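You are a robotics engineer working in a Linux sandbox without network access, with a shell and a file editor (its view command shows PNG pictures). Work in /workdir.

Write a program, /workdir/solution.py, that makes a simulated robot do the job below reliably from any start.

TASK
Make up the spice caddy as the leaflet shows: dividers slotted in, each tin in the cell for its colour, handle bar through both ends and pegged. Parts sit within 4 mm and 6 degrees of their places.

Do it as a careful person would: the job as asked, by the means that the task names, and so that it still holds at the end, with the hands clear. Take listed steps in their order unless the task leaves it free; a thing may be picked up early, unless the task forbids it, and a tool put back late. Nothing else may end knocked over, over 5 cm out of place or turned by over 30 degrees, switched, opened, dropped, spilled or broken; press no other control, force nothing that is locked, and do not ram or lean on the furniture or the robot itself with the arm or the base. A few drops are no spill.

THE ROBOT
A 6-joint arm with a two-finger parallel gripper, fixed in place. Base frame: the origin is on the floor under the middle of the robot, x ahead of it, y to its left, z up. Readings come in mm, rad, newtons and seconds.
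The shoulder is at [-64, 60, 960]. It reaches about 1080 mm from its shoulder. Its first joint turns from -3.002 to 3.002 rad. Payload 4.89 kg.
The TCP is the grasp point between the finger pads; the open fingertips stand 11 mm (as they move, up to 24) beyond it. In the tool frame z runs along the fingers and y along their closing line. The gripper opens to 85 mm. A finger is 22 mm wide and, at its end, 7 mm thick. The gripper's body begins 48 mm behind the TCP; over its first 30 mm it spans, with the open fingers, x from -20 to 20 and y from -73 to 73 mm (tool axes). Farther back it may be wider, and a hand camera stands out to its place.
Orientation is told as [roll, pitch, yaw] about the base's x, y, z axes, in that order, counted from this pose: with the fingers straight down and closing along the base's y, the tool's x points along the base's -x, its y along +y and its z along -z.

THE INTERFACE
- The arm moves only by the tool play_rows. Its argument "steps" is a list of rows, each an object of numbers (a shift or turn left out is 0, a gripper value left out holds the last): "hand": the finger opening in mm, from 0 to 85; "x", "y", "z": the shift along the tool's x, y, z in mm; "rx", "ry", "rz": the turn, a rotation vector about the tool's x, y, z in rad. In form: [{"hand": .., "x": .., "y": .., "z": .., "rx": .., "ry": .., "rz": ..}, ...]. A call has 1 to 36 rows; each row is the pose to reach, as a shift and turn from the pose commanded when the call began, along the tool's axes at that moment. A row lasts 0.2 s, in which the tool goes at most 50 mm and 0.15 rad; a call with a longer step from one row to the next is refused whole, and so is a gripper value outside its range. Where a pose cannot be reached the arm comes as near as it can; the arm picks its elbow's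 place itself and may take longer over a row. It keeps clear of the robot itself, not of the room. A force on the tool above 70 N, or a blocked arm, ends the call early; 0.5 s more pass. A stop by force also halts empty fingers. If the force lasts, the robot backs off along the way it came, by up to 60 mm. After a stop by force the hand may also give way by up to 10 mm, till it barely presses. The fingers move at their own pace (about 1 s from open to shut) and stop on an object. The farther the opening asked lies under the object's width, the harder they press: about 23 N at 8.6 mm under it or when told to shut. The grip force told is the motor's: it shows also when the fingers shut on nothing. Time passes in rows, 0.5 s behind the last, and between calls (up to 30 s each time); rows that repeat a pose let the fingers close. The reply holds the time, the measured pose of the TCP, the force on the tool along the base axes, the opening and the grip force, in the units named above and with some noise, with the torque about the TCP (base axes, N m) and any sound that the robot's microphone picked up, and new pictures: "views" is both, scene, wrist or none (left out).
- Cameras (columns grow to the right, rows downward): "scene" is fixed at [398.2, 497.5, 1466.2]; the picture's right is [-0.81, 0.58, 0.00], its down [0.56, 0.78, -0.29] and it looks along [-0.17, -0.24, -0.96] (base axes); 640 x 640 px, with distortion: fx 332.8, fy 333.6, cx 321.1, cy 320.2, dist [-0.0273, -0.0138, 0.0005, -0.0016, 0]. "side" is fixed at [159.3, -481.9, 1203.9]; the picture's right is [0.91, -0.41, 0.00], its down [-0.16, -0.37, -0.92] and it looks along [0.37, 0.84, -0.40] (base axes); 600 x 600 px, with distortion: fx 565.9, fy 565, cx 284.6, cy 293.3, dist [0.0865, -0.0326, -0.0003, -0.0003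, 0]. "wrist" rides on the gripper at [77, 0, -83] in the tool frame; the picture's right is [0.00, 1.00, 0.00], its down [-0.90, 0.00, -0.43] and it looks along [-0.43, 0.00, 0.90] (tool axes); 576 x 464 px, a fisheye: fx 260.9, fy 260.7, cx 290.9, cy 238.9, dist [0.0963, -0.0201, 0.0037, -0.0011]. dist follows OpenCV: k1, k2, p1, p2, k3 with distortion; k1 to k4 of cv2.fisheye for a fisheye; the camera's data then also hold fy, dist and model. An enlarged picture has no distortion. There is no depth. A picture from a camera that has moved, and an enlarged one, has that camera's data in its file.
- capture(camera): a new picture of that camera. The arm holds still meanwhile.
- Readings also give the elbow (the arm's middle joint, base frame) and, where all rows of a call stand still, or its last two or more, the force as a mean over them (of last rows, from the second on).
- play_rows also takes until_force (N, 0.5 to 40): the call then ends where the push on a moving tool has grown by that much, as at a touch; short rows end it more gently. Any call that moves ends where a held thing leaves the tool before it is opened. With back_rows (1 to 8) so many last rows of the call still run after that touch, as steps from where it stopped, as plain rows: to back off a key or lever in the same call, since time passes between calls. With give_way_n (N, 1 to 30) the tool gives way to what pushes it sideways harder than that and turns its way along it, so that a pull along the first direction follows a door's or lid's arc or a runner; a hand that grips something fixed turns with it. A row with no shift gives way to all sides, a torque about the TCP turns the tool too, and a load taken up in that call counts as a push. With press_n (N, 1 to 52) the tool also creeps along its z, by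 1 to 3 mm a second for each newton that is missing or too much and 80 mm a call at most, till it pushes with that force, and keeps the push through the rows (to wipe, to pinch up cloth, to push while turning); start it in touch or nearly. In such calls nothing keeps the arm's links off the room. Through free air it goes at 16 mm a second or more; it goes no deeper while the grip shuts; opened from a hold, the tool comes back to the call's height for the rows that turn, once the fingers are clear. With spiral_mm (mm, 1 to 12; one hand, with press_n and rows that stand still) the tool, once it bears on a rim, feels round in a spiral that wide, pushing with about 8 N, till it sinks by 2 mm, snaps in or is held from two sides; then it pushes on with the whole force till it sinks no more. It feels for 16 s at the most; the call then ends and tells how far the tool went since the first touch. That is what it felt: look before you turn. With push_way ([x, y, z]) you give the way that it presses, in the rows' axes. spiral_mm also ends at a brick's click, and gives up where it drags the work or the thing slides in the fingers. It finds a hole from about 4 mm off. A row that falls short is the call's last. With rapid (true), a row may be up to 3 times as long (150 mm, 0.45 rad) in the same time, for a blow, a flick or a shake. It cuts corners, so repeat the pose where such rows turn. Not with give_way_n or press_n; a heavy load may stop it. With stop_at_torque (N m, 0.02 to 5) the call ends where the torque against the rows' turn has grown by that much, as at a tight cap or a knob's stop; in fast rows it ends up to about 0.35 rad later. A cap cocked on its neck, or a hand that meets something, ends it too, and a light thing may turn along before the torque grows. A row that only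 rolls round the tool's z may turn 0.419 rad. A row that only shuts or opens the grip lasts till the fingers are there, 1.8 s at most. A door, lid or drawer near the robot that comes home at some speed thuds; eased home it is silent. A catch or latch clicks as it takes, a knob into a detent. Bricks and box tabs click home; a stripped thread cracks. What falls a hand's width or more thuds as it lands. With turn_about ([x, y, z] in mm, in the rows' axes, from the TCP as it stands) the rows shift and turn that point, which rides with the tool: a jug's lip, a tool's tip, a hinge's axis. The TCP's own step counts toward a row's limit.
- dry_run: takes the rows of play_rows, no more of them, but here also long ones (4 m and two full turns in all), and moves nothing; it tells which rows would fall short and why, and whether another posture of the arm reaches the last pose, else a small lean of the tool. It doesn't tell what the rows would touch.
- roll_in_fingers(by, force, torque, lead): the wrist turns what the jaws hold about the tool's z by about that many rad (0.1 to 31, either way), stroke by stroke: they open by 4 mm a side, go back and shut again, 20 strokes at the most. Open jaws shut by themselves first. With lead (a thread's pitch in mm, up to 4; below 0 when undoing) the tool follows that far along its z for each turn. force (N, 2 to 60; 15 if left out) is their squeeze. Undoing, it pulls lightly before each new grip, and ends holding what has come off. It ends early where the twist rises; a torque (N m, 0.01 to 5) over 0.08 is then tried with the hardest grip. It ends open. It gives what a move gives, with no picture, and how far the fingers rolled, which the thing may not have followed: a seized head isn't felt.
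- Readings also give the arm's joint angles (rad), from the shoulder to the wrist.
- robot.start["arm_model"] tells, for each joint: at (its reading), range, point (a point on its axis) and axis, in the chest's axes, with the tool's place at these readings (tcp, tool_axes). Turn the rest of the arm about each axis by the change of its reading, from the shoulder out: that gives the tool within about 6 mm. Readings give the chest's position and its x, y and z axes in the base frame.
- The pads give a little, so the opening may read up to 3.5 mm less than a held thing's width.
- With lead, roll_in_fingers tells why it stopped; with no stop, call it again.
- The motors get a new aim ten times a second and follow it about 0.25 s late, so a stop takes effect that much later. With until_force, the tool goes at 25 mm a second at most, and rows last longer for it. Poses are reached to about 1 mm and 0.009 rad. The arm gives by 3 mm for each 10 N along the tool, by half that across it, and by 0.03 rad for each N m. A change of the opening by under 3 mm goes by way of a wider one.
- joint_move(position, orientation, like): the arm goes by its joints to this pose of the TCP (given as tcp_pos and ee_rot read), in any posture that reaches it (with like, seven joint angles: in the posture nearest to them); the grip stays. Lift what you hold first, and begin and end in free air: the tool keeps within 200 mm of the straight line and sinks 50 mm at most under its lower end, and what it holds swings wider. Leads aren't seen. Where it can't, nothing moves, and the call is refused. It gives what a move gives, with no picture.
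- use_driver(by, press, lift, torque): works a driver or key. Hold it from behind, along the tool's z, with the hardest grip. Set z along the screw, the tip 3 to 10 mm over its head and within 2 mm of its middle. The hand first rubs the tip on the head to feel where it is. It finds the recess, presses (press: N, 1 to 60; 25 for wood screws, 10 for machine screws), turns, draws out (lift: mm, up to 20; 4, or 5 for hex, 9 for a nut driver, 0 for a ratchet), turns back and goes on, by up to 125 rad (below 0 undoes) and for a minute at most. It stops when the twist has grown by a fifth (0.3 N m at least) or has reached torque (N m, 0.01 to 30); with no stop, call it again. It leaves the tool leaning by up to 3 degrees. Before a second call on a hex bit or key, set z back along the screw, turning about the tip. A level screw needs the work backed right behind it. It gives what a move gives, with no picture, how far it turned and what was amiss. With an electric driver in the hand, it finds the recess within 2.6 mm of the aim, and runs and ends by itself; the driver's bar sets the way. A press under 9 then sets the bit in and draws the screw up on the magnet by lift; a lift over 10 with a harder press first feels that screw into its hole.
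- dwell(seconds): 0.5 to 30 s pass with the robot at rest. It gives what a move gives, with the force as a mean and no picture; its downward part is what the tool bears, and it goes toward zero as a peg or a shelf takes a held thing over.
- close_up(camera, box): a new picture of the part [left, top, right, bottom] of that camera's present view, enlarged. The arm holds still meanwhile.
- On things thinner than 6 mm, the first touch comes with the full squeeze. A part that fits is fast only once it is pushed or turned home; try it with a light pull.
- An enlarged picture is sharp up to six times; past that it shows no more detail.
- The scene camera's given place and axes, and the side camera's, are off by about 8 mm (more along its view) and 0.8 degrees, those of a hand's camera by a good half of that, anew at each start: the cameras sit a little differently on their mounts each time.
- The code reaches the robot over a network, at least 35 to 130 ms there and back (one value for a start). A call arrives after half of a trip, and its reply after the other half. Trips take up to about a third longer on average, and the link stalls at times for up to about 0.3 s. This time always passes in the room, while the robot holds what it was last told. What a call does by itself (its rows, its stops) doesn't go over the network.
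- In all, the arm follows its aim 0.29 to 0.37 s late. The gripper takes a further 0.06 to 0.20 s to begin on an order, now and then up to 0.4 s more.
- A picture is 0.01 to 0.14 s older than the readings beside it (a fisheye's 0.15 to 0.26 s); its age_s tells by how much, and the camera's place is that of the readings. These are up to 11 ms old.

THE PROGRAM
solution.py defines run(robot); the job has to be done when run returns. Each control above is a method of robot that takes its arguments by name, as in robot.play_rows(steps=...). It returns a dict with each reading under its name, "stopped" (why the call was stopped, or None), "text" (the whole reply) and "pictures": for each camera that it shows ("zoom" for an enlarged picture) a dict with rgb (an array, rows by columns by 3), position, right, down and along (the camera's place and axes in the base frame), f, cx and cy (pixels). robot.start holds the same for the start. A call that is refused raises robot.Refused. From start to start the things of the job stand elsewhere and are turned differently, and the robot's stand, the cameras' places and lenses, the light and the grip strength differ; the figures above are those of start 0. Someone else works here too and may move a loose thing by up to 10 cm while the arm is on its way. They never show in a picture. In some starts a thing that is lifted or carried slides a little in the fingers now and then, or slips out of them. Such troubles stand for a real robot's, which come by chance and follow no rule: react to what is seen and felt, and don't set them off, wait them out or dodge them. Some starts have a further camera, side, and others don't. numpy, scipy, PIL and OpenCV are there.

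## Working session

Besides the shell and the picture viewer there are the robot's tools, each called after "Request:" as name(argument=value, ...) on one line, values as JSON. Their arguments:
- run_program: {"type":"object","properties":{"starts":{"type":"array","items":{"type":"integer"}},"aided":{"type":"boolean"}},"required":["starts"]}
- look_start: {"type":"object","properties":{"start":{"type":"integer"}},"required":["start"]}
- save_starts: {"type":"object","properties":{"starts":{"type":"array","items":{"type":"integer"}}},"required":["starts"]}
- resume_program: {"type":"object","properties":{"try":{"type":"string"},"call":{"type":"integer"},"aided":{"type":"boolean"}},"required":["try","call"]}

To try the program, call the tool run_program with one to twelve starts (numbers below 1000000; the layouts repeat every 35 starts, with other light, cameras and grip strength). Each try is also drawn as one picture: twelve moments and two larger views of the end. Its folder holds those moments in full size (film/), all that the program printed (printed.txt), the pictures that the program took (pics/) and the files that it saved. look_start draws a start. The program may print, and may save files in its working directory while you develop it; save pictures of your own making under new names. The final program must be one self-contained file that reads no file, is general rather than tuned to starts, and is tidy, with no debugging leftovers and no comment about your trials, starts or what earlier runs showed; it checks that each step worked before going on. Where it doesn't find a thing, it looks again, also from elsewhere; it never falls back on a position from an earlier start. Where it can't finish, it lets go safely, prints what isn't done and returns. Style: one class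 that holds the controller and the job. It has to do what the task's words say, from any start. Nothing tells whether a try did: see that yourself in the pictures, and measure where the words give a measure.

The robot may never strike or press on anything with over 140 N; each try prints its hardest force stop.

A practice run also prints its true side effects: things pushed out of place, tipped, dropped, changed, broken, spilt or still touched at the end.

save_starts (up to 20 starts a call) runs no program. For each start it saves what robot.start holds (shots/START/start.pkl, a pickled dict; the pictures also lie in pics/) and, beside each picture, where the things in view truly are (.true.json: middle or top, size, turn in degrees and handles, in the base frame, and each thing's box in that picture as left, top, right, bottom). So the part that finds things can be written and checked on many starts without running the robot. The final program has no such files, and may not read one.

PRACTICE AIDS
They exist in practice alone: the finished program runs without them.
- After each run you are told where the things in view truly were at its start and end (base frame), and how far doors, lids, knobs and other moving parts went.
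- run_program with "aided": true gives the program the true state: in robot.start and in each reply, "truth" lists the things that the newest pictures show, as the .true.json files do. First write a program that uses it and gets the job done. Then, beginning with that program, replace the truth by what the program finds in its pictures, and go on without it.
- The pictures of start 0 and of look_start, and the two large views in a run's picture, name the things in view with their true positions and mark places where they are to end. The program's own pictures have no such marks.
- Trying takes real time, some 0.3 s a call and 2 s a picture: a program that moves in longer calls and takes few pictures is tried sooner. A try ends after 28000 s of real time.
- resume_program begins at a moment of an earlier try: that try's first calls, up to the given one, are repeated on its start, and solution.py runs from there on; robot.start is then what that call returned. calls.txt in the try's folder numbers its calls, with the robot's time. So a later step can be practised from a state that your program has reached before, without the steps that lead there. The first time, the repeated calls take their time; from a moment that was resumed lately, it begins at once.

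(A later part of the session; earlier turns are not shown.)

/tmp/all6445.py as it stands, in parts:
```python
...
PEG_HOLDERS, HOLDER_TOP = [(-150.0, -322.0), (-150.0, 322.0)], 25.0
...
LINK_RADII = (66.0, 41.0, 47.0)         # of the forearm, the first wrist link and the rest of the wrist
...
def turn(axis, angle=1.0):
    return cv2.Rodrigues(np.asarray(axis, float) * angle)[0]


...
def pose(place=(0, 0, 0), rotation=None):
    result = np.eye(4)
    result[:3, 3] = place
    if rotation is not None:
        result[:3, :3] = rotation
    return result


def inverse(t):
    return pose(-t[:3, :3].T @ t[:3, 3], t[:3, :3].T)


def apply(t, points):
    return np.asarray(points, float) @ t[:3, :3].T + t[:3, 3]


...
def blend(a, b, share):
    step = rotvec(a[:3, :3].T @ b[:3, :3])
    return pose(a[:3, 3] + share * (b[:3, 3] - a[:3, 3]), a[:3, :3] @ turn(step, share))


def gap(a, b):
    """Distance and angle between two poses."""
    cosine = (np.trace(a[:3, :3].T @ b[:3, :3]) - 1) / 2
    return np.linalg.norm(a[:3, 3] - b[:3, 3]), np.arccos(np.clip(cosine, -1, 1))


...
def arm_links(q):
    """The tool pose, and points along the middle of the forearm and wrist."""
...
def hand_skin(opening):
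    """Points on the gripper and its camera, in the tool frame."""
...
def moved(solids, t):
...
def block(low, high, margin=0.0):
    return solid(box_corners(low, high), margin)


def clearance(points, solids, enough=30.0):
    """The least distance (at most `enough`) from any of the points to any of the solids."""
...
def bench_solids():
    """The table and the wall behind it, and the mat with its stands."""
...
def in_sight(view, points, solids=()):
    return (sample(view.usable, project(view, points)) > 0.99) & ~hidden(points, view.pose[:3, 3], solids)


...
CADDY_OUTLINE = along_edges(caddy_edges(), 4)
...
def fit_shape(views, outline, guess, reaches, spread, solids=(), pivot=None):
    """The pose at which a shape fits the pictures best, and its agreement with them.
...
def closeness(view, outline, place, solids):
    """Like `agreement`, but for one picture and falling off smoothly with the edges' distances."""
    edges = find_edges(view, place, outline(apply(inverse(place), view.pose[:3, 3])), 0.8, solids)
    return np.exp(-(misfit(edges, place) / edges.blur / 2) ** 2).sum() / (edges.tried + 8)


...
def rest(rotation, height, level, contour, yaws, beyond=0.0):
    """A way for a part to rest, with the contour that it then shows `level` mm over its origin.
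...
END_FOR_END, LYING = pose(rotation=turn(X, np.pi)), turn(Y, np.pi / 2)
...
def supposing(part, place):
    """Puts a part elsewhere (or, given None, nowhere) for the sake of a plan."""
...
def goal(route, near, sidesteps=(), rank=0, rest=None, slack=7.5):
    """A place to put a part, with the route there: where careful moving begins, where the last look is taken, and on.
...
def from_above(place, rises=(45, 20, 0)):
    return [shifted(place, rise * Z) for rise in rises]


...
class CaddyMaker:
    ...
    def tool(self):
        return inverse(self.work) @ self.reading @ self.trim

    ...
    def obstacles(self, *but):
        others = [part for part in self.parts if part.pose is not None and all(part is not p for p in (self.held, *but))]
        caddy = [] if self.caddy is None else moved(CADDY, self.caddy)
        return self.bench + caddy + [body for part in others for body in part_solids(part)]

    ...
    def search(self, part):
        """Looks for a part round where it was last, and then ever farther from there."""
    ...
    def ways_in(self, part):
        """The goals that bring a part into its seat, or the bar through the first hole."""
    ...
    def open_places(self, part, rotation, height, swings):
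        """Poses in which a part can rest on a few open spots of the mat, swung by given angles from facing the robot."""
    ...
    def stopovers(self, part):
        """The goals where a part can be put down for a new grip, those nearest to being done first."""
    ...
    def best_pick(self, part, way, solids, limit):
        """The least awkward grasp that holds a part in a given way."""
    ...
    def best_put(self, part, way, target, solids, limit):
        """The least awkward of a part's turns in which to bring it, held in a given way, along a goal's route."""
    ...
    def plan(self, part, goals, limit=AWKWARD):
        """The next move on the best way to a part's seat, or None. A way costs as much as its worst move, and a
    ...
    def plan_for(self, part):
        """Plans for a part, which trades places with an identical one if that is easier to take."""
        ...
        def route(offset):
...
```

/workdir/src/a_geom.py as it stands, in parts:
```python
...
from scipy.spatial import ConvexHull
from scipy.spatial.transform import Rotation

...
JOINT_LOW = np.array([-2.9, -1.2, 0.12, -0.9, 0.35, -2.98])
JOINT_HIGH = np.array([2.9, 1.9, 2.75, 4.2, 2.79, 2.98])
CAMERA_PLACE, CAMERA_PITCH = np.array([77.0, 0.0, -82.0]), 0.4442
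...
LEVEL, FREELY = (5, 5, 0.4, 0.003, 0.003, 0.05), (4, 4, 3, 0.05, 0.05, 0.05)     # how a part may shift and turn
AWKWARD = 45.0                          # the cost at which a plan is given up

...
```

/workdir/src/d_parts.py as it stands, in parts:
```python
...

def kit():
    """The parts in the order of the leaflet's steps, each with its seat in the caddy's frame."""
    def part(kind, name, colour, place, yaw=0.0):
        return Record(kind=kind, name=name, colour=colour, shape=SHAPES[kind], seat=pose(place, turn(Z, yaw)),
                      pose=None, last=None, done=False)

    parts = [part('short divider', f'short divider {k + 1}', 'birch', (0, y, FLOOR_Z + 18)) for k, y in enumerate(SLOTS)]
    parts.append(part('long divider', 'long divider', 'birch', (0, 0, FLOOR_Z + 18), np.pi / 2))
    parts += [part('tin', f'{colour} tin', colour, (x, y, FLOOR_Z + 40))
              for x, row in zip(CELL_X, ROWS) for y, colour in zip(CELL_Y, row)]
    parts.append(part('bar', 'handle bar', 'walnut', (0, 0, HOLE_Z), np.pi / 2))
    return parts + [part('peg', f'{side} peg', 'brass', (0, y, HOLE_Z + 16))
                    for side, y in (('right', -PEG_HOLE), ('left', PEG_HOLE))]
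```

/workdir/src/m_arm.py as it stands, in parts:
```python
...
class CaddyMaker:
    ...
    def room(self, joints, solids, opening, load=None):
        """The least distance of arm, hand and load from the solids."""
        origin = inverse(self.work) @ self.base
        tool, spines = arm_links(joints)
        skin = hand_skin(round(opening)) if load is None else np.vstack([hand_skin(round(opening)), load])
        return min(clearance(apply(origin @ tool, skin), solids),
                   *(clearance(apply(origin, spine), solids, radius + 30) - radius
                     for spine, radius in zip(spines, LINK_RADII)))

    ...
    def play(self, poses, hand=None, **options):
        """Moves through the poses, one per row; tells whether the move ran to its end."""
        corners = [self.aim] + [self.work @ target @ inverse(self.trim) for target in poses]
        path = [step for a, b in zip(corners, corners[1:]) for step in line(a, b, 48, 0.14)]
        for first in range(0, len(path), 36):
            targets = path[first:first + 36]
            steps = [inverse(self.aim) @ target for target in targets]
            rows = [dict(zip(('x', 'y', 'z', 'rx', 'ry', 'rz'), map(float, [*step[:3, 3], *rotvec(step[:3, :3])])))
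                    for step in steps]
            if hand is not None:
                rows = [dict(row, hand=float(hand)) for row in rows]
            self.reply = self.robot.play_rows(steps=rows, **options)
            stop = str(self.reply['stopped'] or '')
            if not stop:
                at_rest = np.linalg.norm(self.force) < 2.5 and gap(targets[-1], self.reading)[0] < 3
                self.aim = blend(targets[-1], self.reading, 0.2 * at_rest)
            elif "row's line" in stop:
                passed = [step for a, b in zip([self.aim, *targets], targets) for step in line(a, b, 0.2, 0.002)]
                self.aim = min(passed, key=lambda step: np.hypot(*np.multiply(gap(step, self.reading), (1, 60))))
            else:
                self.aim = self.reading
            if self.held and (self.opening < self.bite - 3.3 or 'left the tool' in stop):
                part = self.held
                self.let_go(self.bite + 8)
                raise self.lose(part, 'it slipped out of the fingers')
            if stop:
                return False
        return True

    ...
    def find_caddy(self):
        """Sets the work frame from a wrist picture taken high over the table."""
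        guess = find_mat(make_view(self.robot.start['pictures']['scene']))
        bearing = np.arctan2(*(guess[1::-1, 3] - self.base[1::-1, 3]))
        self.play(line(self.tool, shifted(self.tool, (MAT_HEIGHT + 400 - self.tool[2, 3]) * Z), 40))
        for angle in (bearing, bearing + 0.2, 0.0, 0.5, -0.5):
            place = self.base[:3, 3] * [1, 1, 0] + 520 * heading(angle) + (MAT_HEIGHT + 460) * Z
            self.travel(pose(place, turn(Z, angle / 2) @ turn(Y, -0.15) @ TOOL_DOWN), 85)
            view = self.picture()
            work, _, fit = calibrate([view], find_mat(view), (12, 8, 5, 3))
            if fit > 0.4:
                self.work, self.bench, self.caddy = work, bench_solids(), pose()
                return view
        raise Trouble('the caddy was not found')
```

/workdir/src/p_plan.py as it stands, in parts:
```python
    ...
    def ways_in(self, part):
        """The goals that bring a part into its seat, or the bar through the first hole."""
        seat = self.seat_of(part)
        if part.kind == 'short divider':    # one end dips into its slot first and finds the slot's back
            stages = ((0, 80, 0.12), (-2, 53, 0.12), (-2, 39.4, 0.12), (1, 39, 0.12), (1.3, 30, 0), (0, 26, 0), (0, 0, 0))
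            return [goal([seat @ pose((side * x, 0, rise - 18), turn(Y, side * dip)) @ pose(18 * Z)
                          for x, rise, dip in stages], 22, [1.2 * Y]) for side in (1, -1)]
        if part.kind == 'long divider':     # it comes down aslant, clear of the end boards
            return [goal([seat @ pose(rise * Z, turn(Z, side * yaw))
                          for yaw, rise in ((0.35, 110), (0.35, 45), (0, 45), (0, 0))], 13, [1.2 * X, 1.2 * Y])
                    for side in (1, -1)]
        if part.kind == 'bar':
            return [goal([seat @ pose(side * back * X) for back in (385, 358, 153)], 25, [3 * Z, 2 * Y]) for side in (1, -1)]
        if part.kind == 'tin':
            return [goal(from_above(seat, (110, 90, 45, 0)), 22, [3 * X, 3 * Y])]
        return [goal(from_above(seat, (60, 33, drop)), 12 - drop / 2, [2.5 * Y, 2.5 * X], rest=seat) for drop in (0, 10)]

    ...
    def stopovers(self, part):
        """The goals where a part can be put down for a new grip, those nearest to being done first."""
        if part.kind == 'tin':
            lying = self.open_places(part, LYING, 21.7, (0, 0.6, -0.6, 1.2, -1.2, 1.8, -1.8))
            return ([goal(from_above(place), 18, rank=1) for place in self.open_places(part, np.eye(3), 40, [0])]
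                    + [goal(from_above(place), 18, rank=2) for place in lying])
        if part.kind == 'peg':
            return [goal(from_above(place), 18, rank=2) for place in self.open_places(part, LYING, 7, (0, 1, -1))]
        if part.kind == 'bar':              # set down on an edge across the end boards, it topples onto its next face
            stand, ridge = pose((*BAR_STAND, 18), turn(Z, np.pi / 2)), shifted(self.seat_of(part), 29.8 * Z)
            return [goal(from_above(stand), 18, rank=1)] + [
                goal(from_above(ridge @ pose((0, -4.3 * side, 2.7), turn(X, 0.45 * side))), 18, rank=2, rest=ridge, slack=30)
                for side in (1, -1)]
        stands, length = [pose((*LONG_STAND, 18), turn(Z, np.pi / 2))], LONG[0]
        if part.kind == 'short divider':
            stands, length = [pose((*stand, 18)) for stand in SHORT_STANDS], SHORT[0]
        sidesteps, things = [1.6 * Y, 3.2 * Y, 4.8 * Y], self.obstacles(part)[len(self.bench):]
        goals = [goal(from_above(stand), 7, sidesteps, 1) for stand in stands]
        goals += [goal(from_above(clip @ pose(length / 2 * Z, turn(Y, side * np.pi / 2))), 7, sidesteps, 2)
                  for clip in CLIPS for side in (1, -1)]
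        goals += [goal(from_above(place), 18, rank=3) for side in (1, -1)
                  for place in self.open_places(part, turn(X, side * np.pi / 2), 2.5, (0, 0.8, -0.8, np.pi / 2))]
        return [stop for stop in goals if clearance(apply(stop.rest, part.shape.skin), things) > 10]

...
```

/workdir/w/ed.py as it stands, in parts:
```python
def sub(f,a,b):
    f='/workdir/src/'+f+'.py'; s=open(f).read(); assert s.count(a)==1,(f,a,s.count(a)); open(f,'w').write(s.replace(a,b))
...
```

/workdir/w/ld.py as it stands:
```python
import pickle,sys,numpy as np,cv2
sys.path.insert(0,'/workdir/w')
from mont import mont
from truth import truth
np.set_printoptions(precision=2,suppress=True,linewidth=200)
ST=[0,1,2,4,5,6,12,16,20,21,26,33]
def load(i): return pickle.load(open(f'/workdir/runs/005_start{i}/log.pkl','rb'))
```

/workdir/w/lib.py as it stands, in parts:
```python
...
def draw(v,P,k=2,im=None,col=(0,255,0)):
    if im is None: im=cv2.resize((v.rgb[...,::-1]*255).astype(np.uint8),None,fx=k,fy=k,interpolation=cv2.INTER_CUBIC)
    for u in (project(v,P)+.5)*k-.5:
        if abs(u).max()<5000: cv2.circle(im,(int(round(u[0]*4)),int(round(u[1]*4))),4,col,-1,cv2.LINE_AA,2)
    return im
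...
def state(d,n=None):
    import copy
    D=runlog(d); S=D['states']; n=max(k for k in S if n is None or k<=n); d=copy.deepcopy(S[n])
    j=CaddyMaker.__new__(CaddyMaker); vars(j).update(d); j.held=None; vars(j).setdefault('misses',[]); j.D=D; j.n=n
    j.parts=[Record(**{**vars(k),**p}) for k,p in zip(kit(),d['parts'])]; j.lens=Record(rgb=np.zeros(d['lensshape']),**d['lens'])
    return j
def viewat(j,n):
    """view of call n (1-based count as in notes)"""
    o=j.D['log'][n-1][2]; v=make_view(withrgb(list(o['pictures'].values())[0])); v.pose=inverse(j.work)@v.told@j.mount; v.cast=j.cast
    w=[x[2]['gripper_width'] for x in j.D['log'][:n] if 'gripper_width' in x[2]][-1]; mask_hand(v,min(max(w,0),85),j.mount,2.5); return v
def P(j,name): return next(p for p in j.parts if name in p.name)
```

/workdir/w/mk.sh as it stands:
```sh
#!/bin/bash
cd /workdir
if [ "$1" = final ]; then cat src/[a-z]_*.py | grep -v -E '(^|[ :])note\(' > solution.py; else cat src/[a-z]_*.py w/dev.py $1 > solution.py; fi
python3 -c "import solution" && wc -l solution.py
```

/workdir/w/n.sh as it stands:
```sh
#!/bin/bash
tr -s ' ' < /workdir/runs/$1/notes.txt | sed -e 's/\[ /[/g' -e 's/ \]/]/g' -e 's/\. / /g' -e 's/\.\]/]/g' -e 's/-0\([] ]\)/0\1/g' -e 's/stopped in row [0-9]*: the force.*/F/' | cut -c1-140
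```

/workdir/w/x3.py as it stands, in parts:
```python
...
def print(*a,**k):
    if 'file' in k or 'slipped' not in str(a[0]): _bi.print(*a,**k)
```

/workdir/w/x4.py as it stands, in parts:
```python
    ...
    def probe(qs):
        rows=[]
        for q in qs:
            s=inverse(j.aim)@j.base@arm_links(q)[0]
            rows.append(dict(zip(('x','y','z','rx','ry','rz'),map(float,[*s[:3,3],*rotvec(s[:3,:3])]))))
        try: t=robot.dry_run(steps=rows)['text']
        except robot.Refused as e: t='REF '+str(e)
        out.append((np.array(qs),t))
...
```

```bash
cd /workdir/w; cat > t30.py <<'E'
from lib import *
import re
for d in ('026_start81','026_start73'):
    O=pickle.load(open(f'/workdir/runs/{d}/probe.pkl','rb')); r=[]
    for qs,t in O[:12]:
        m=re.search(r'\(row (\d+): (.*?); short by ([\d.]+) mm and ([\d.]+)',t)
        if not m: r.append(t[:30]); continue
        q=qs[int(m[1])-1]; rad=np.linalg.norm(arm_links(q)[0][:2,3])
        r.append((float(round(q[0]-np.sign(q[0])*float(m[3])/rad,2)),float(q[1].round(1)),m[2][-4:]))
    print(r)
body=[block((-210,-150,-300),(90,150,-163))]
for qs,t in O[12:]:
    m=re.search(r'\(row (\d+): (.*?); short by ([\d.]+) mm and ([\d.]+)',t)
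    if not m: print(t[:40]); continue
    q=qs[int(m[1])-1]; tool,sp=arm_links(q); H=apply(tool,hand_skin(85))
    ua=np.linspace([0,138,0],[425*np.sin(q[1]),138,425*np.cos(q[1])],20)@turn(Z,q[0]).T
    dist=lambda A,B:int(np.linalg.norm(A[:,None]-B,axis=2).min())
    print(m[1],np.round(q,1),m[2][-12:],m[3],'| body',int(clearance(H,body,300)),*[int(clearance(s,body,300)-r) for s,r in zip(sp[1:],LINK_RADII[1:])],'| upper',dist(H,ua),dist(np.vstack(sp[1:]),ua),'fore',dist(H,sp[0]))
E
python3 t30.py | tr -s ' '
```

```text
[(2.06, 0.0, 'body'), 'every row is in reach', 'every row is in reach', 'every row is in reach', (0.72, -0.3, 'body'), 'every row is in reach', (-1.89, 0.0, 'body'), (-1.97, 0.3, 'body'), (-1.97, 0.6, 'body'), 'every row is in reach', (-1.89, -0.4, 'body'), (-2.17, 0.8, 'body')]
[(2.04, 0.0, 'body'), 'every row is in reach', 'every row is in reach', 'every row is in reach', (0.7, -0.3, 'body'), 'every row is in reach', (-1.89, 0.0, 'body'), (-1.96, 0.3, 'body'), (-1.97, 0.6, 'body'), 'every row is in reach', (-1.89, -0.4, 'body'), (-2.17, 0.8, 'body')]
33 [-0.2 0.7 2.8 2.8 1.1 1.8] robot's body 9.0 | body 25 84 73 | upper 194 115 fore 158
33 [-0.5 0.5 2.8 2.8 1.4 0.2] robot's body 8.0 | body 43 111 116 | upper 156 115 fore 139
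33 [0.4 0.7 2.8 3.5 1.3 1.2] robot's body 12.0 | body 49 78 74 | upper 210 119 fore 146
33 [-0.4 0.7 2.8 4.2 1.4 -1.2] robot's body 7.0 | body 196 88 89 | upper 188 128 fore 132
27 [0.4 1. 2.7 4.2 1.5 1.9] robot's body 3.0 | body 109 16 10 | upper 236 173 fore 129
28 [ 0.4 1. 2.7 3.7 1.3 -1.4] robot's body 11.0 | body 84 14 10 | upper 244 164 fore 149
30 [-0.2 0.9 2.7 4.4 1.7 1.1] robot's body 8.0 | body 186 62 59 | upper 194 132 fore 108
33 [ 0.9 0.5 2.8 4.3 1.6 -0.2] robot's body 6.0 | body 124 103 90 | upper 188 126 fore 121
29 [ 0.1 1. 2.7 3.2 1.7 -1. ] robot's body 13.0 | body -5 34 28 | upper 243 150 fore 127
28 [-0.2 0.9 2.7 3.7 1.9 -1.4] robot's body 5.0 | body 122 52 57 | upper 245 164 fore 117
33 [0.2 0.6 2.8 3. 1.1 1.2] robot's body 7.0 | body 37 91 55 | upper 201 115 fore 155
16 [-1.4 0.5 2.4 2.4 2.1 1.5] robot's body 8.0 | body 60 164 160 | upper 292 247 fore 111
27 [-0.9 0.9 2.7 4.6 1.8 0.9] robot's body 11.0 | body 170 28 81 | upper 183 133 fore 96
25 [-0.8 0.9 2.6 4.2 1.8 1.2] robot's body 12.0 | body 165 26 88 | upper 247 184 fore 116
26 [-1.2 0.8 2.6 3.5 2.1 -0.3] robot's body 10.0 | body 37 54 88 | upper 261 178 fore 98
24 [-1.5 0.9 2.6 3.2 2.2 1.3] robot's body 14.0 | body 44 43 47 | upper 280 192 fore 107
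29 [ 0.2 1. 2.7 4.2 1.9 -1.2] robot's body 11.0 | body 125 32 13 | upper 209 153 fore 102
33 [-1.4 0.7 2.8 3. 1.1 -0.5] robot's body 8.0 | body 63 77 55 | upper 188 115 fore 157
33 [ 0.3 0.7 2.8 4.2 1.4 -2. ] robot's body 9.0 | body 135 83 68 | upper 192 126 fore 136
29 [-0.5 0.9 2.7 4.4 1.8 -0.5] robot's body 5.0 | body 163 48 71 | upper 193 134 fore 106
29 [0.2 1. 2.7 3.9 2.1 0.5] robot's body 11.0 | body 77 35 20 | upper 226 158 fore 107
32 [-0.7 0.7 2.8 3.5 1.1 2. ] robot's body 4.0 | body 171 86 110 | upper 216 126 fore 154
29 [-0.9 0.9 2.7 4.5 1.2 1.1] robot's body 4.0 | body 188 37 78 | upper 183 131 fore 135
31 [-1.3 0.8 2.8 3.9 1.5 0.7] robot's body 4.0 | body 98 61 78 | upper 220 140 fore 139
31 [-0. 0.8 2.8 3. 1.9 -0.5] robot's body 8.0 | body -1 77 73 | upper 211 132 fore 118
33 [-0.6 0.7 2.8 4.3 1.2 -0.9] robot's body 8.0 | body 201 79 92 | upper 174 121 fore 146
29 [-0.8 1. 2.7 3.6 2.2 1.1] robot's body 6.0 | body 27 30 75 | upper 233 154 fore 104
32 [0.5 0.8 2.8 3.5 2.2 0.8] robot's body 9.0 | body 0 58 51 | upper 214 127 fore 107
31 [-1.4 0.8 2.8 3.7 1.2 -1.5] robot's body 8.0 | body 85 56 68 | upper 221 138 fore 153
33 [0.5 0.6 2.8 3.9 1.9 0.1] robot's body 7.0 | body 47 94 84 | upper 202 122 fore 113
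33 [1. 0.6 2.8 3.7 1.3 1.4] robot's body 12.0 | body 113 97 89 | upper 208 120 fore 147
29 [ 0.4 1. 2.7 4.4 1.4 -1.1] robot's body 11.0 | body 114 24 13 | upper 203 141 fore 130
28 [-0.5 0.8 2.7 2.7 1.7 0.8] robot's body 9.0 | body -15 72 107 | upper 208 157 fore 125
25 [-0.8 0.9 2.6 3.8 2.2 -1.2] robot's body 7.0 | body 86 29 89 | upper 252 191 fore 86
33 [ 0.4 0.8 2.8 3.9 1.8 -0.5] robot's body 9.0 | body 41 71 62 | upper 203 123 fore 121
33 [-0.2 0.7 2.8 4.5 1.6 1.9] robot's body 9.0 | body 207 87 80 | upper 168 105 fore 116
33 [0.4 0.5 2.8 3.5 1.2 1.6] robot's body 12.0 | body 103 108 101 | upper 209 118 fore 154
31 [-0.8 0.9 2.8 2.8 1.2 1.4] robot's body 13.0 | body 46 47 88 | upper 212 132 fore 150
33 [0.6 0.5 2.8 3.2 1.4 1. ] robot's body 9.0 | body 38 107 82 | upper 206 116 fore 144
33 [-0.4 0.7 2.8 3.8 1.5 -1.5] robot's body 9.0 | body 159 92 97 | upper 208 121 fore 135
28 [-0.1 1. 2.7 4. 2. 0.4] robot's body 8.0 | body 119 50 39 | upper 234 167 fore 111
32 [0.4 0.7 2.8 3.4 1.3 1.1] robot's body 3.0 | body 48 83 80 | upper 218 126 fore 149
20 [-1.4 0.6 2.5 2.4 1.6 1.1] robot's body 8.0 | body 12 114 101 | upper 249 219 fore 132
31 [0.1 0.9 2.8 4.6 1.1 0.7] robot's body 12.0 | body 165 61 40 | upper 158 111 fore 137
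33 [-1.2 0.6 2.8 2.7 1.1 0. ] robot's body 10.0 | body 79 95 85 | upper 144 115 fore 158
33 [ 0.3 0.6 2.8 3.9 1.1 -1.8] robot's body 8.0 | body 131 92 80 | upper 195 123 fore 159
23 [-1.1 0.9 2.6 3.5 1.5 1.8] robot's body 11.0 | body 143 35 90 | upper 290 202 fore 137
31 [0.6 0.5 2.8 3. 2.1 1.8] robot's body 10.0 | body 3 107 77 | upper 221 133 fore 113
33 [-1.3 0.7 2.8 3.8 1. 0.4] robot's body 7.0 | body 146 83 92 | upper 197 122 fore 161
30 [-0.9 0.9 2.7 4.1 1. 1. ] robot's body 9.0 | body 181 42 77 | upper 203 152 fore 158
33 [0. 0.6 2.8 4.3 1.5 0.7] robot's body 6.0 | body 184 100 80 | upper 183 118 fore 127
33 [-0.6 0.8 2.8 4.6 1. -1.1] robot's body 9.0 | body 215 69 81 | upper 142 100 fore 146
28 [-0.3 0.9 2.7 3. 1.3 -1.9] robot's body 5.0 | body 30 48 73 | upper 248 157 fore 146
33 [-1.4 0.7 2.8 4.4 2.2 1. ] robot's body 8.0 | body 106 75 74 | upper 163 118 fore 81
32 [-1.2 0.8 2.8 3.9 1.3 1.5] robot's body 12.0 | body 119 66 81 | upper 211 131 fore 144
22 [-1.4 0.5 2.5 2.3 1.7 -1.5] robot's body 6.0 | body 14 133 100 | upper 224 204 fore 125
33 [-0.3 0.5 2.8 4.1 1.8 0.5] robot's body 5.0 | body 199 112 110 | upper 194 126 fore 117
30 [0.6 0.9 2.7 3.2 2.2 0.7] robot's body 13.0 | body -28 37 20 | upper 234 142 fore 108
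30 [-1.2 0.9 2.7 4.6 1. 1.9] robot's body 14.0 | body 176 42 66 | upper 154 117 fore 146
33 [ 1. 0.6 2.8 3.8 1.9 -1.7] robot's body 10.0 | body 62 92 84 | upper 206 121 fore 117
```

```bash
cd /workdir/w; cat > e.py <<'E'
from ed import *
sub('a_geom',"JOINT_HIGH = np.array([2.9, 1.9, 2.75, 4.2, 2.79, 2.98])","""JOINT_HIGH = np.array([1.9, 1.9, 2.72, 4.2, 2.79, 2.98])
PEDESTAL, MAST = ((-170, -215, 0), (175, 215, 815)), ((-175, -175, 0), (-70, -90, 1700))     # with room to spare""")
sub('a_geom',"from scipy.spatial.transform","from scipy.spatial.distance import cdist\nfrom scipy.spatial.transform")
sub('m_arm','''        """The least distance of arm, hand and load from the solids."""''','''        """The least distance of arm, hand and load from the solids, and of hand and load from the forearm."""''')
sub('m_arm',"""        return min(clearance(apply(origin @ tool, skin), solids),
""","""        return min(clearance(apply(origin @ tool, skin), solids),
                   cdist(apply(tool, skin[::3]), spines[0][6:]).min() - LINK_RADII[0],
""")
sub('m_arm',"""            if not stop:
                at_rest""","""            if not stop and ('out of reach' in self.reply['text'] or gap(targets[-1], self.reading)[0] > 20):
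                stop = 'the arm fell short'
            if not stop:
                at_rest""")
sub('m_arm',"""                self.work, self.bench, self.caddy = work, bench_solids(), pose()
""","""                self.work, self.caddy = work, pose()
                self.bench = bench_solids() + moved([block(*PEDESTAL), block(*MAST)], inverse(work))
""")
E
cat ed.py; python3 e.py; cat > t30.py <<'E'
from lib import *
B=moved([block(*PEDESTAL),block(*MAST)],pose((-60,0,-960)))
for q in ([-1.89,0,2.3,2.3,1.57,0],[-1.965,.3,2.3,2.6,1.57,0],[-1.97,.6,1.1,1.7,1.57,0],[-1.89,-.4,2.2,1.8,1.57,0],[-2.17,.8,2,2.8,1.57,0],[-1.92,.45,1.38,1.54,1.12,.22],[-1.934,.33,2.33,2.94,.91,-1.2],[.7,-.3,2.1,1.8,1.57,0],[-.71,.82,2.6,4.2,1.57,0]):
    t,sp=arm_links(np.array(q)); print(round(clearance(apply(t,hand_skin(85)),B,300)),[round(clearance(s,B,300)-r) for s,r in zip(sp,LINK_RADII)],end=' ')
print()
j=state('024_start73'); p=P(j,'left peg'); print(p.pose[:3,3],p.pose[:3,2],apply(inverse(j.work),j.base[:3,3]))
E
python3 t30.py; ./n.sh 024_start73 | grep 'left peg' | head;  ./n.sh 024_start83 | grep -E 'yellow' | grep -v -E 'lose|search' | head -30
```

```text
def sub(f,a,b):
    f='/workdir/src/'+f+'.py'; s=open(f).read(); assert s.count(a)==1,(f,a,s.count(a)); open(f,'w').write(s.replace(a,b))
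def between(f,a,b,new):
    f='/workdir/src/'+f+'.py'; s=open(f).read(); i=s.index(a); k=s.index(b,i) if b else len(s); open(f,'w').write(s[:i]+new+s[k:])
179 [11, 68, 167] 151 [-5, 87, 165] 300 [0, 259, 253] 163 [11, 28, 156] 212 [15, 122, 173] 300 [4, 259, 253] 231 [1, 84, 168] 240 [-33, 259, 253] 190 [7, 29, 80] 
[-186.9 -343.4    5.4] [ 0.  1. -0.] [-600.9 -430.8  211.5]
[51] found left peg [-212.3 231.1 21.8] [0 0 1] 0.89 0.08 2
[95] measure left peg [0.1 0 -0.3] [-0.1 0.3 0] 0.91 3
[388] measure left peg [-0.2 -0.1 0.6] [1.4 6.4 -0.1] 0.86 3
[431] TROUBLE left peg no way to take it was found
[431] TROUBLE left peg no way to take it was found
[51] found yellow tin [-19.1 418 30.2] [0 0 1] 0.84 0.08 10
[216] plan yellow tin 5.2 hold [-5.6 0 36.2 0 -600 0] 60 to 0 [-30.2 57.6 58.1]
[218] measure yellow tin [-0.2 -0.8 0.3] [-1.9 -1.8 0.9] 0.84 1
[220] grasp yellow tin [0.3 0.4 -0.5 2.8 0.8 -0.6] 43.2 [0.1 -0.5 1.1]
[224] TROUBLE yellow tin it slipped out of the fingers
[230] found yellow tin [-17.7 423.9 30.4] [0 0 1] 0.84 0.06 1
[230] plan yellow tin 5.2 hold [-5.6 0 36.2 0 -600 0] 60 to 0 [-29.9 57.1 59.2]
[232] measure yellow tin [-0.4 -0.7 0.2] [-1 -0.7 0.5] 0.82 1
[235] TROUBLE yellow tin the fingers met something on their way to it
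[241] found yellow tin [-17.7 424.2 30.1] [0 0 1] 0.83 0.08 1
[241] plan yellow tin 5.5 hold [-5.6 0 36.2 0 -600 0] 60 to 0 [-29.9 57.1 59.2]
[243] measure yellow tin [-0.6 -0.8 0.2] [-2.2 -1.7 2.7] 0.8 1
[246] TROUBLE yellow tin the fingers met something on their way to it
[252] found yellow tin [-17.7 424 30.1] [0 0 1] 0.83 0.07 1
[252] plan yellow tin 6.4 hold [-8.5 0 43.4 0 -600 0] 60 to 0 [-29.9 57.1 59.2]
[254] measure yellow tin [-0.3 -0.9 0.5] [-1.9 -3.2 0.3] 0.84 1
[257] TROUBLE yellow tin the fingers met something on their way to it
[263] found yellow tin [-17.9 423.8 29.8] [0 0 1] 0.82 0.08 1
[263] plan yellow tin 6.8 hold [-5.6 0 36.2 0 -600 0] 60 to 0 [-29.9 57.1 59.2]
[265] measure yellow tin [-0.1 -0.1 0.4] [-1.8 -1.3 0] 0.79 1
[268] TROUBLE yellow tin the fingers met something on their way to it
[274] found yellow tin [-17.8 424.2 29.9] [0 0 1] 0.83 0.08 1
[274] plan yellow tin 8.0 hold [6.8 0 35.3 0 750 0] 60 to 1 [-20 -260 40]
[277] measure yellow tin [0.7 -0.3 0.3] [0.1 -2.8 -2.3] 0.88 1
[280] TROUBLE yellow tin the fingers met something on their way to it
[286] found yellow tin [-17.7 423.9 30.1] [0 0 1] 0.78 0.08 1
[286] plan yellow tin 9.8 hold [-8.5 0 43.4 0 -600 0] 60 to 0 [-29.9 57.1 59.2]
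[288] measure yellow tin [-0.2 -0.9 0.5] [-0.2 -2.5 -3] 0.86 1
[291] TROUBLE yellow tin the fingers met something on their way to it
[297] found yellow tin [-17.9 423.9 29.9] [0 0 1] 0.81 0.09 1
```

```bash
cd /workdir/w; cat > t30.py <<'E'
from lib import *
j=state('024_start83',231); L=j.D['log']
for n in (219,220,233,244,255,278,289,300):
    o=L[n-1][2]; j.reply=o; print(n,j.tool[:3,3],j.force,j.joints,o['gripper_width'],str(o['stopped'])[:150],len(L[n-1][1]['steps']))
j=state('024_start73'); p=P(j,'left peg')
for g in j.stopovers(p):
    with supposing(p,g.rest): pl=j.plan(p,j.ways_in(p))
    print(g.rest[:3,3],g.rest[:3,2],pl and round(pl.cost,1))
S=j.obstacles(p)
print([round(j.best_pick(p,w,S,99).cost) for w in p.shape.side_holds],[round(j.best_pick(p,w,S,99).cost) for w in p.shape.holds[-6:]])
print([[round(j.best_put(p,w,g,S,99).cost) for w in p.shape.holds[-6:]] for g in j.ways_in(p)])
E
python3 t30.py;  ./n.sh 024_start73 | grep 'right peg' | head -5
```

```text
219 [-23.5 413.5  67.6] [-0.5 -0.1 -0.1] [0.8 1.3 0.6 2.5 1.6 0. ] 60.6 None 11
220 [-23.5 413.5  67.9] [ 0.1 -0.5  1.1] [0.8 1.3 0.6 2.5 1.6 0. ] 43.2 None 2
233 [-24.2 422.4  65.2] [0.2 1.4 0.1] [ 0.8  1.3  0.5  2.4  1.5 -0. ] 60.3 None 11
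244 [-25.  421.8  64.9] [-0.1  0.   0.6] [0.8 1.3 0.5 2.4 1.6 0.1] 60.3 None 11
255 [-23.9 419.3  73. ] [-0.1 -0.7  0.6] [ 0.7  1.3  0.5  2.4  1.4 -0.3] 60.3 None 11
278 [-27.8 425.3  63.1] [-0.6 -0.3  0.1] [ 0.9  1.5  0.3  2.4  2.  -2.6] 60.3 None 11
289 [-21.1 417.   71.9] [0.  0.3 0.7] [ 0.7  1.4  0.2  2.1  1.1 -0.8] 60.3 None 11
300 [-23.9 421.3  65.2] [0.4 0.2 0.3] [ 0.8  1.3  0.5  2.4  1.5 -0.1] 60.3 None 11
[-160.    0.    7.] [-0.7 -0.7  0. ] None
[-160.    0.    7.] [ 0.2 -1.   0. ] None
[-160.    0.    7.] [-1.   0.2  0. ] None
[  40. -260.    7.] [-1.  -0.3  0. ] None
[  40. -260.    7.] [-0.3 -1.   0. ] None
[  40. -260.    7.] [-0.7  0.7  0. ] None
[ -40. -320.    7.] [-1.  -0.2  0. ] None
[ -40. -320.    7.] [-0.4 -0.9  0. ] None
[ -40. -320.    7.] [-0.7  0.7  0. ] None
[-160. -160.    7.] [-0.9 -0.5  0. ] None
[-160. -160.    7.] [-0.9  0.4  0. ] None
[8, 8, 10, 10, 8, 8, 3, 3] [9, 9, 99, 99, 99, 99]
[[99, 99, 99, 99, 99, 99], [99, 99, 99, 99, 99, 99]]
[51] found right peg [-186.3 -343 7] [0.1 1 0] 0.88 0.02 2
[181] measure right peg [-0.3 0.2 -0.3] [8.3 -0.4 7.9] 0.92 3
[343] measure right peg [-0.3 -0.6 -1.3] [-25.9 1.1 7.8] 0.8 3
[416] plan right peg 5.4 hold [-4 0 19.3 0 0 0] 30 to 0 [0.8 -170.9 156.3]
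[418] measure right peg [0.1 0.2 0.1] [-0.6 0.3 -0.1] 0.86 1
```

```bash
cd /workdir/w; grep -n -i holder ../src_v1/*.py | cut -c1-170; cat > e.py <<'E'
from ed import *
sub('m_arm',"""                at_rest = np.linalg.norm(self.force) < 2.5 and gap(targets[-1], self.reading)[0] < 3
                self.aim = blend(targets[-1], self.reading, 0.2 * at_rest)
""","""                trust = 0.8 if gap(targets[-1], self.reading)[0] > 2.5 else 0.2
                self.aim = blend(targets[-1], self.reading, trust * (np.linalg.norm(self.force) < 2.5))
""")
sub('p_plan',"""        return [goal(from_above(seat, (60, 33, drop)), 12 - drop / 2, [2.5 * Y, 2.5 * X], rest=seat) for drop in (0, 10)]""",
"""        return [goal(from_above(seat, (60, 33, drop)), 12 - drop / 2, PEG_SIDESTEPS, rest=seat) for drop in (0, 10, 15)]""")
sub('p_plan',"""            return [goal(from_above(place), 18, rank=2) for place in self.open_places(part, LYING, 7, (0, 1, -1))]
""","""            holders = [pose((*holder, HOLDER_TOP + 8)) for holder in PEG_HOLDERS]
            return ([goal(from_above(holder, (60, 33, 0)), 12, PEG_SIDESTEPS, 1) for holder in holders]
                    + [goal(from_above(place), 18, rank=2) for place in self.open_places(part, LYING, 7, (0, 1, -1))])
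""")
sub('a_geom',"AWKWARD = 45.0 ","PEG_SIDESTEPS = (2.5 * Y, 2.5 * X)\nAWKWARD = 45.0 ")
E
python3 e.py; cat > t30.py <<'E'
from lib import *
j=state('024_start73'); p=P(j,'left peg'); print(j.n)
S=j.obstacles(p)
print([[round(j.best_put(p,w,g,S,99).cost) for w in p.shape.holds[-6:]] for g in j.ways_in(p)+j.stopovers(p)[:2]])
pl=j.plan_for(p); print(pl.cost,pl.goal.rank,pl.goal.route[-1][:3,3])
E
python3 t30.py; cat resume.py
```

```text
../src_v1/a_geom.py:35:PEG_HOLDERS, HOLDER_TOP = [(-150.0, -322.0), (-150.0, 322.0)], 25.0
../src_v1/a_geom.py:291:    result += [solid(round_skin([(0, HOLDER_TOP, 13)], 9) + [x, y, 0]) for x, y in PEG_HOLDERS]
431
[[99, 99, 99, 99, 99, 99], [99, 99, 99, 99, 99, 99], [99, 99, 99, 99, 8, 8], [99, 99, 99, 99, 99, 99], [99, 99, 99, 99, 99, 99]]
30.353547951240866 2 [-160.    0.    7.]
import sys,pickle,zlib,base64,os
D=pickle.load(open(f'/workdir/runs/{sys.argv[1]}/log.pkl','rb')); n=max(k for k in D['states'] if k<=int(sys.argv[2]))
open('/tmp/res.py','w').write('_RESUME=%r\n'%base64.b64encode(zlib.compress(pickle.dumps(D['states'][n])))+(open(sys.argv[3]).read() if len(sys.argv)>3 else ''))
os.system('/workdir/w/mk.sh /tmp/res.py'); print('resume at call',n)
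```

```bash
cd /workdir/w; cat > e.py <<'E'
from ed import *
sub('p_plan',"""        return [goal(from_above(seat, (60, 33, drop)), 12 - drop / 2, PEG_SIDESTEPS, rest=seat) for drop in (0, 10, 15)]""","""        return into_hole(seat, 0)""")
sub('p_plan',"""            holders = [pose((*holder, HOLDER_TOP + 8)) for holder in PEG_HOLDERS]
            return ([goal(from_above(holder, (60, 33, 0)), 12, PEG_SIDESTEPS, 1) for holder in holders]
""","""            return ([stop for holder in PEG_HOLDERS for stop in into_hole(pose((*holder, HOLDER_TOP + 8)), 1)]
""")
sub('a_geom',"PEG_SIDESTEPS = (2.5 * Y, 2.5 * X)\n","")
sub('d_parts','''def kit():''','''def into_hole(seat, rank):
    """The goals for a peg: pushed home, or let go part of the way in where the hand has no room to go lower."""
    return [goal(from_above(seat, (60, 33, drop)), 12 - drop / 2, [2.5 * Y, 2.5 * X], rank, seat) for drop in (0, 10, 15)]


def kit():''')
E
python3 e.py; sed -i 's/stopovers(p)\[:2\]/stopovers(p)[:6]/' t30.py; python3 t30.py; python3 resume.py 024_start73 431
```

```text
431
[[99, 99, 99, 99, 99, 99], [99, 99, 99, 99, 99, 99], [99, 99, 99, 99, 8, 8], [99, 99, 99, 99, 99, 99], [99, 99, 7, 7, 2, 2], [5, 5, 2, 2, 0, 0], [99, 99, 99, 99, 99, 99], [99, 99, 7, 8, 2, 2], [5, 5, 2, 2, 0, 0]]
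27.089715106120064 1 [-150. -322.   48.]
1766 solution.py
resume at call 431
```

Request:
resume_program(try="024_start73", call=431)

```text
start 73: the program ran to its end; ended at 998 s after 33 calls; force stops 0; side effects: none; picture: runs/027_start73/film.png
truly, at the start (base frame, mm): short divider middle [530.0, 652.0, 768.0], turned 0.0 degrees; short divider middle [530.0, 698.0, 768.0], turned 0.0 degrees; short divider middle [530.0, 208.0, 768.0], turned 0.0 degrees; short divider middle [530.0, 162.0, 768.0], turned 0.0 degrees; long divider middle [540.0, 430.0, 768.0], turned -90.0 degrees; black spice tin middle [772.0, 739.0, 790.0], turned 69.0 degrees; green spice tin middle [639.0, 101.0, 790.0], turned 2.0 degrees; pink spice tin middle [691.0, 835.0, 780.0], turned 69.0 degrees; white spice tin middle [557.0, 103.0, 790.0], turned -18.0 degrees; blue spice tin middle [770.0, 1.0, 761.0], turned -176.0 degrees; red spice tin middle [693.0, 163.0, 790.0], turned -168.0 degrees; yellow spice tin middle [686.0, 641.0, 790.0], turned 102.0 degrees; purple spice tin middle [576.0, 35.0, 780.0], turned 162.0 degrees; orange spice tin middle [437.0, 752.0, 780.0], turned 119.0 degrees; teal spice tin middle [615.0, 823.0, 780.0], turned -159.0 degrees; handle bar middle [488.0, 430.0, 768.0], turned -90.0 degrees
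truly, at the end (base frame, mm): short divider middle [660.0, 401.0, 786.0], turned 0.0 degrees; short divider middle [660.0, 459.0, 786.0], turned 0.0 degrees; short divider middle [660.0, 343.0, 786.0], turned 0.0 degrees; short divider middle [660.0, 517.0, 786.0], turned 0.0 degrees; long divider middle [660.0, 431.0, 786.0], turned -90.0 degrees; black spice tin middle [691.0, 547.0, 808.0], turned 126.0 degrees; green spice tin middle [689.0, 489.0, 808.0], turned 57.0 degrees; pink spice tin middle [691.0, 430.0, 808.0], turned 38.0 degrees; white spice tin middle [690.0, 372.0, 808.0], turned 42.0 degrees; blue spice tin middle [691.0, 313.0, 808.0], turned -157.0 degrees; red spice tin middle [630.0, 547.0, 808.0], turned -108.0 degrees; yellow spice tin middle [631.0, 489.0, 808.0], turned 48.0 degrees; purple spice tin middle [630.0, 428.0, 808.0], turned -138.0 degrees; orange spice tin middle [630.0, 373.0, 808.0], turned 17.0 degrees; teal spice tin middle [630.0, 314.0, 808.0], turned -160.0 degrees; handle bar middle [660.0, 429.0, 889.0], turned 90.0 degrees
The caddy is made up.
calls 33 real 76 cpu 10
[]
```

```bash
cd /workdir/w; ./n.sh 027_start73
```

```text
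[0] plan left peg 27.1 hold [-21 0 3.3 0 -1020.8 0] 30 to 1 [-150 -322 33]
[2] measure left peg [0.5 0.6 0.2] [0 0 -14] 0.89 1
[4] grasp left peg [-0.5 -1.3 -0.9 6.2 -2.4 -2] 13.7 [-0.6 -0.3 2]
[7] in hand left peg 0.62 slid [-1.1 1.6] 0.58 13.7
[7] loose [1.7 -0.4 -2.2 0.1 -37.3 -0.1] 0.68 
[8] guide [0.2 0 0.2 5 -0.5 0.2] [1.4 -1.4 -0.5] True
[9] in hand left peg 0.63 slid [-1 1.7] 0.57 13.7
[9] loose [1.8 -0.1 -1.8 0 -39.8 -0.1] 0.69 
[10] guide [0.3 0.7 -2.5 -1.6 -1 -0.3] [-2.3 -3.4 0.2] True
[17] measure left peg [-1 0.5 0] [24.7 22.8 -0.1] 0.8 3
[17] plan left peg 12.8 hold [4 0 19.3 0 0 0] 30 to 0 [1.8 170.9 155.9]
[19] measure left peg [1 -0.5 0.1] [0 0 -0.1] 0.85 1
[21] grasp left peg [-0.7 -1.1 -0.3 -5.8 -0.2 -3] 14.0 [0.9 -0.1 0.4]
[24] in hand left peg 0.68 slid [-0.4 1.8] 0.49 14.0
[24] loose [-0.1 -0.3 -0.1 0.1 5 -0.1] 0.7 
[25] caddy [0.1 1 0 0 0 0.2] 0.91
[26] guide [0 0.7 -0.5 1.7 0.4 2.9] [-0.2 0.1 -0.2] True
[27] in hand left peg 0.66 slid [-0.4 1.8] 0.5 14.0
[27] loose [0 0 0 0 0.1 0] 0.66 
[28] caddy [0.2 0.7 0.2 0 0 1.2] 0.92
[29] guide [-0.7 0 -1.6 2.4 3.4 1.9] [-0.2 0.2 0.3] False
[32] measure left peg [0.4 -1.5 0.1] [-0.8 0 0] 0.78 1
[32] seated? left peg [1.2 -1.9 0.1] [0 0]
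```

```bash
cd /workdir/w; ./n.sh 024_start83 | grep -A18 'plan pink' | cut -c1-110;  ./n.sh 024_start83 | grep -E 'plan (white|purple|orange|handle)|seated. (yellow|green)';  ./n.sh 024_start83 | grep -A14 '297. plan'| grep -v caddy
```

```text
[156] plan pink tin 6.9 hold [-5.6 0 36.2 0 -600 0] 60 to 0 [30 0.6 57.8]
[158] measure pink tin [-0.3 -0.8 0.4] [-1.8 -0.4 0.3] 0.84 1
[160] grasp pink tin [-1.5 0.3 -0.3 -1.3 0.1 -1.8] 43.7 [0.4 0.1 1.1]
[163] in hand pink tin 0.69 slid [1.1 1.8] 0.51 43.7
[163] loose [-0.5 0.2 -0.5 0 11.5 0.1] 0.79 
[164] caddy [-0.1 2.8 -0.2 0 0 -0.6] 0.84
[165] guide [0.5 0 0.6 -1 -0.7 0.2] [0.7 0.5 -1] True
[166] in hand pink tin 0.75 slid [0.6 1.5] 0.53 43.7
[166] loose [-0.3 0 -0.1 0.1 9.2 -0.3] 0.78 
[167] caddy [0.1 3.6 -0.2 0 0 -1.6] 0.88
[168] guide [-0.3 0.1 1.3 -1.1 3.4 1.1] [-0.2 -0.3 0.2] False
[171] measure pink tin [0.3 0.2 0.6] [9.3 -7.2 0] 0.79 1
[171] seated? pink tin [0.3 0.2 0.6] [-0.4 -0.5]
[171] plan white tin 3.9 hold [-4.3 0 37 0 -450 0] 60 to 0 [30 -54.4 57.8]
[173] measure white tin [0.5 0.7 0.9] [1.4 -0.1 2.5] 0.8 1
[175] grasp white tin [-0.7 -0.4 -0.1 -0.4 -1.5 1.8] 43.2 [0.3 0.1 0.1]
[178] in hand white tin 0.68 slid [-3.5 1.7] 0.46 43.2
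[178] loose [0.3 0.2 -1.6 0.5 1.2 -1] 0.81 TAKEN 
[179] caddy [0.6 1.1 -0.3 0 0 -1.8] 0.86
[156] seated? green tin [-0.2 0.9 0.5] [-0.1 -0.2]
[171] plan white tin 3.9 hold [-4.3 0 37 0 -450 0] 60 to 0 [30 -54.4 57.8]
[326] seated? yellow tin [0.8 0.7 0.5] [-0.1 -0.2]
[326] plan purple tin 0.1 hold [0 0 38 0 0 0] 60 to 0 [-30.1 -0.7 57.9]
[341] plan orange tin 2.4 hold [-2.9 0 37.5 0 -300 0] 60 to 0 [-29.7 -57.7 57.6]
[375] plan handle bar 1.4 hold [24 0 18.8 0 0 0] 32 to 0 [0.2 -153 140.1]
[297] plan yellow tin 9.9 hold [-5.6 0 36.2 0 -600 0] 60 to 1 [-20 -260 40]
[299] measure yellow tin [-0.1 -0.3 0.6] [-2.2 -1.7 0.4] 0.84 1
[301] grasp yellow tin [0.6 3 1.9 -5 3.3 -2.2] 44.0 [0.7 1.1 0.3]
[305] in hand yellow tin 0.72 slid [7.6 11.6] 0.36 44.0
[305] loose [-0.5 0.1 -0.6 0 5.8 -0.1] 0.75 
[306] guide [-2.3 1.2 -0.8 -1.5 4.6 -1.7] [-1.1 -0.2 -1.2] True
[307] in hand yellow tin 0.74 slid [0.4 1.6] 0.54 44.0
[307] loose [-0.1 0 -0.1 0 2.9 -0.1] 0.75 
[308] guide [0 1.1 1.1 2.8 -0.5 -1.9] [-0.1 -0.1 0.9] False
[311] measure yellow tin [-0.2 1.5 0.5] [2.5 12.6 0] 0.88 1
[311] plan yellow tin 0.0 hold [0 0 38 0 0 0] 60 to 0 [-29.9 57.1 59.2]
[313] measure yellow tin [0 0 -0.2] [-0.8 -5.7 -0.7] 0.9 1
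[315] grasp yellow tin [-0.3 0.1 0.2 1.7 -3.2 1.9] 44.2 [0.3 -0.6 1.2]
[318] in hand yellow tin 0.78 slid [-0.5 1.6] 0.61 44.2
[318] loose [-0.2 0.3 0.3 0.8 -1.5 0] 0.8 
```

```bash
cd /workdir/w; cat > t30.py <<'E'
from lib import *
import re
for s in (73,74,78,79,83,84,85,88):
    A=[]
    for l in open(f'/workdir/runs/024_start{s}/notes.txt'):
        m=re.match(r'\[(\d+)\] caddy \[(.*)\] (.*)',l)
        if m: A.append([float(x) for x in m[2].split()]+[float(m[3])])
    A=np.array(A)[:,[0,1,5]]; d=A-np.median(A,0); print(s,np.median(A,0),d.std(0),abs(d).max(0))
j=state('024_start83',156); v=viewat(j,167); S=j.obstacles()
ims=[]
for y in (0.5,3.6):
    pl=pose((0,y,0)); P_=apply(pl,CADDY_OUTLINE[::2,:3]); ims.append(draw(v,P_[in_sight(v,P_,S)],1.4))
    print(fit_shape([v],lambda e:CADDY_OUTLINE,pl,(1,),[.01,.01,.4,0,0,0],S)[1],closeness(v,lambda e:CADDY_OUTLINE,pl,S))
cv2.imwrite('/tmp/a.png',np.hstack(ims))
E
python3 t30.py
```

```text
73 [0.1 0.1 1.2] [0.5 0.5 2.8] [1.8 1.5 9.7]
74 [ 0.   0.  -0.1] [0.3 0.3 1.4] [0.9 0.8 4.3]
78 [-0.1 -0.1  0.6] [0.5 0.3 1.1] [1.4 0.6 2.9]
79 [-0.1  0.  -0.5] [0.2 0.4 1.2] [0.4 0.9 2.8]
83 [ 0.1 -0.2  0.2] [0.3 0.9 1.7] [0.8 3.9 4.7]
84 [ 0.   0.  -0.2] [0.2 0.3 1.1] [0.6 0.9 2.6]
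85 [-0.1 -0.1  1.1] [0.4 1.  2.2] [ 2.2  2.1 13.4]
88 [0.  0.4 0.3] [0.3 0.4 1. ] [0.6 0.8 2.6]
0.7647058823529411 0.6425982504838643
0.7738095238095238 0.6534249906336761
```

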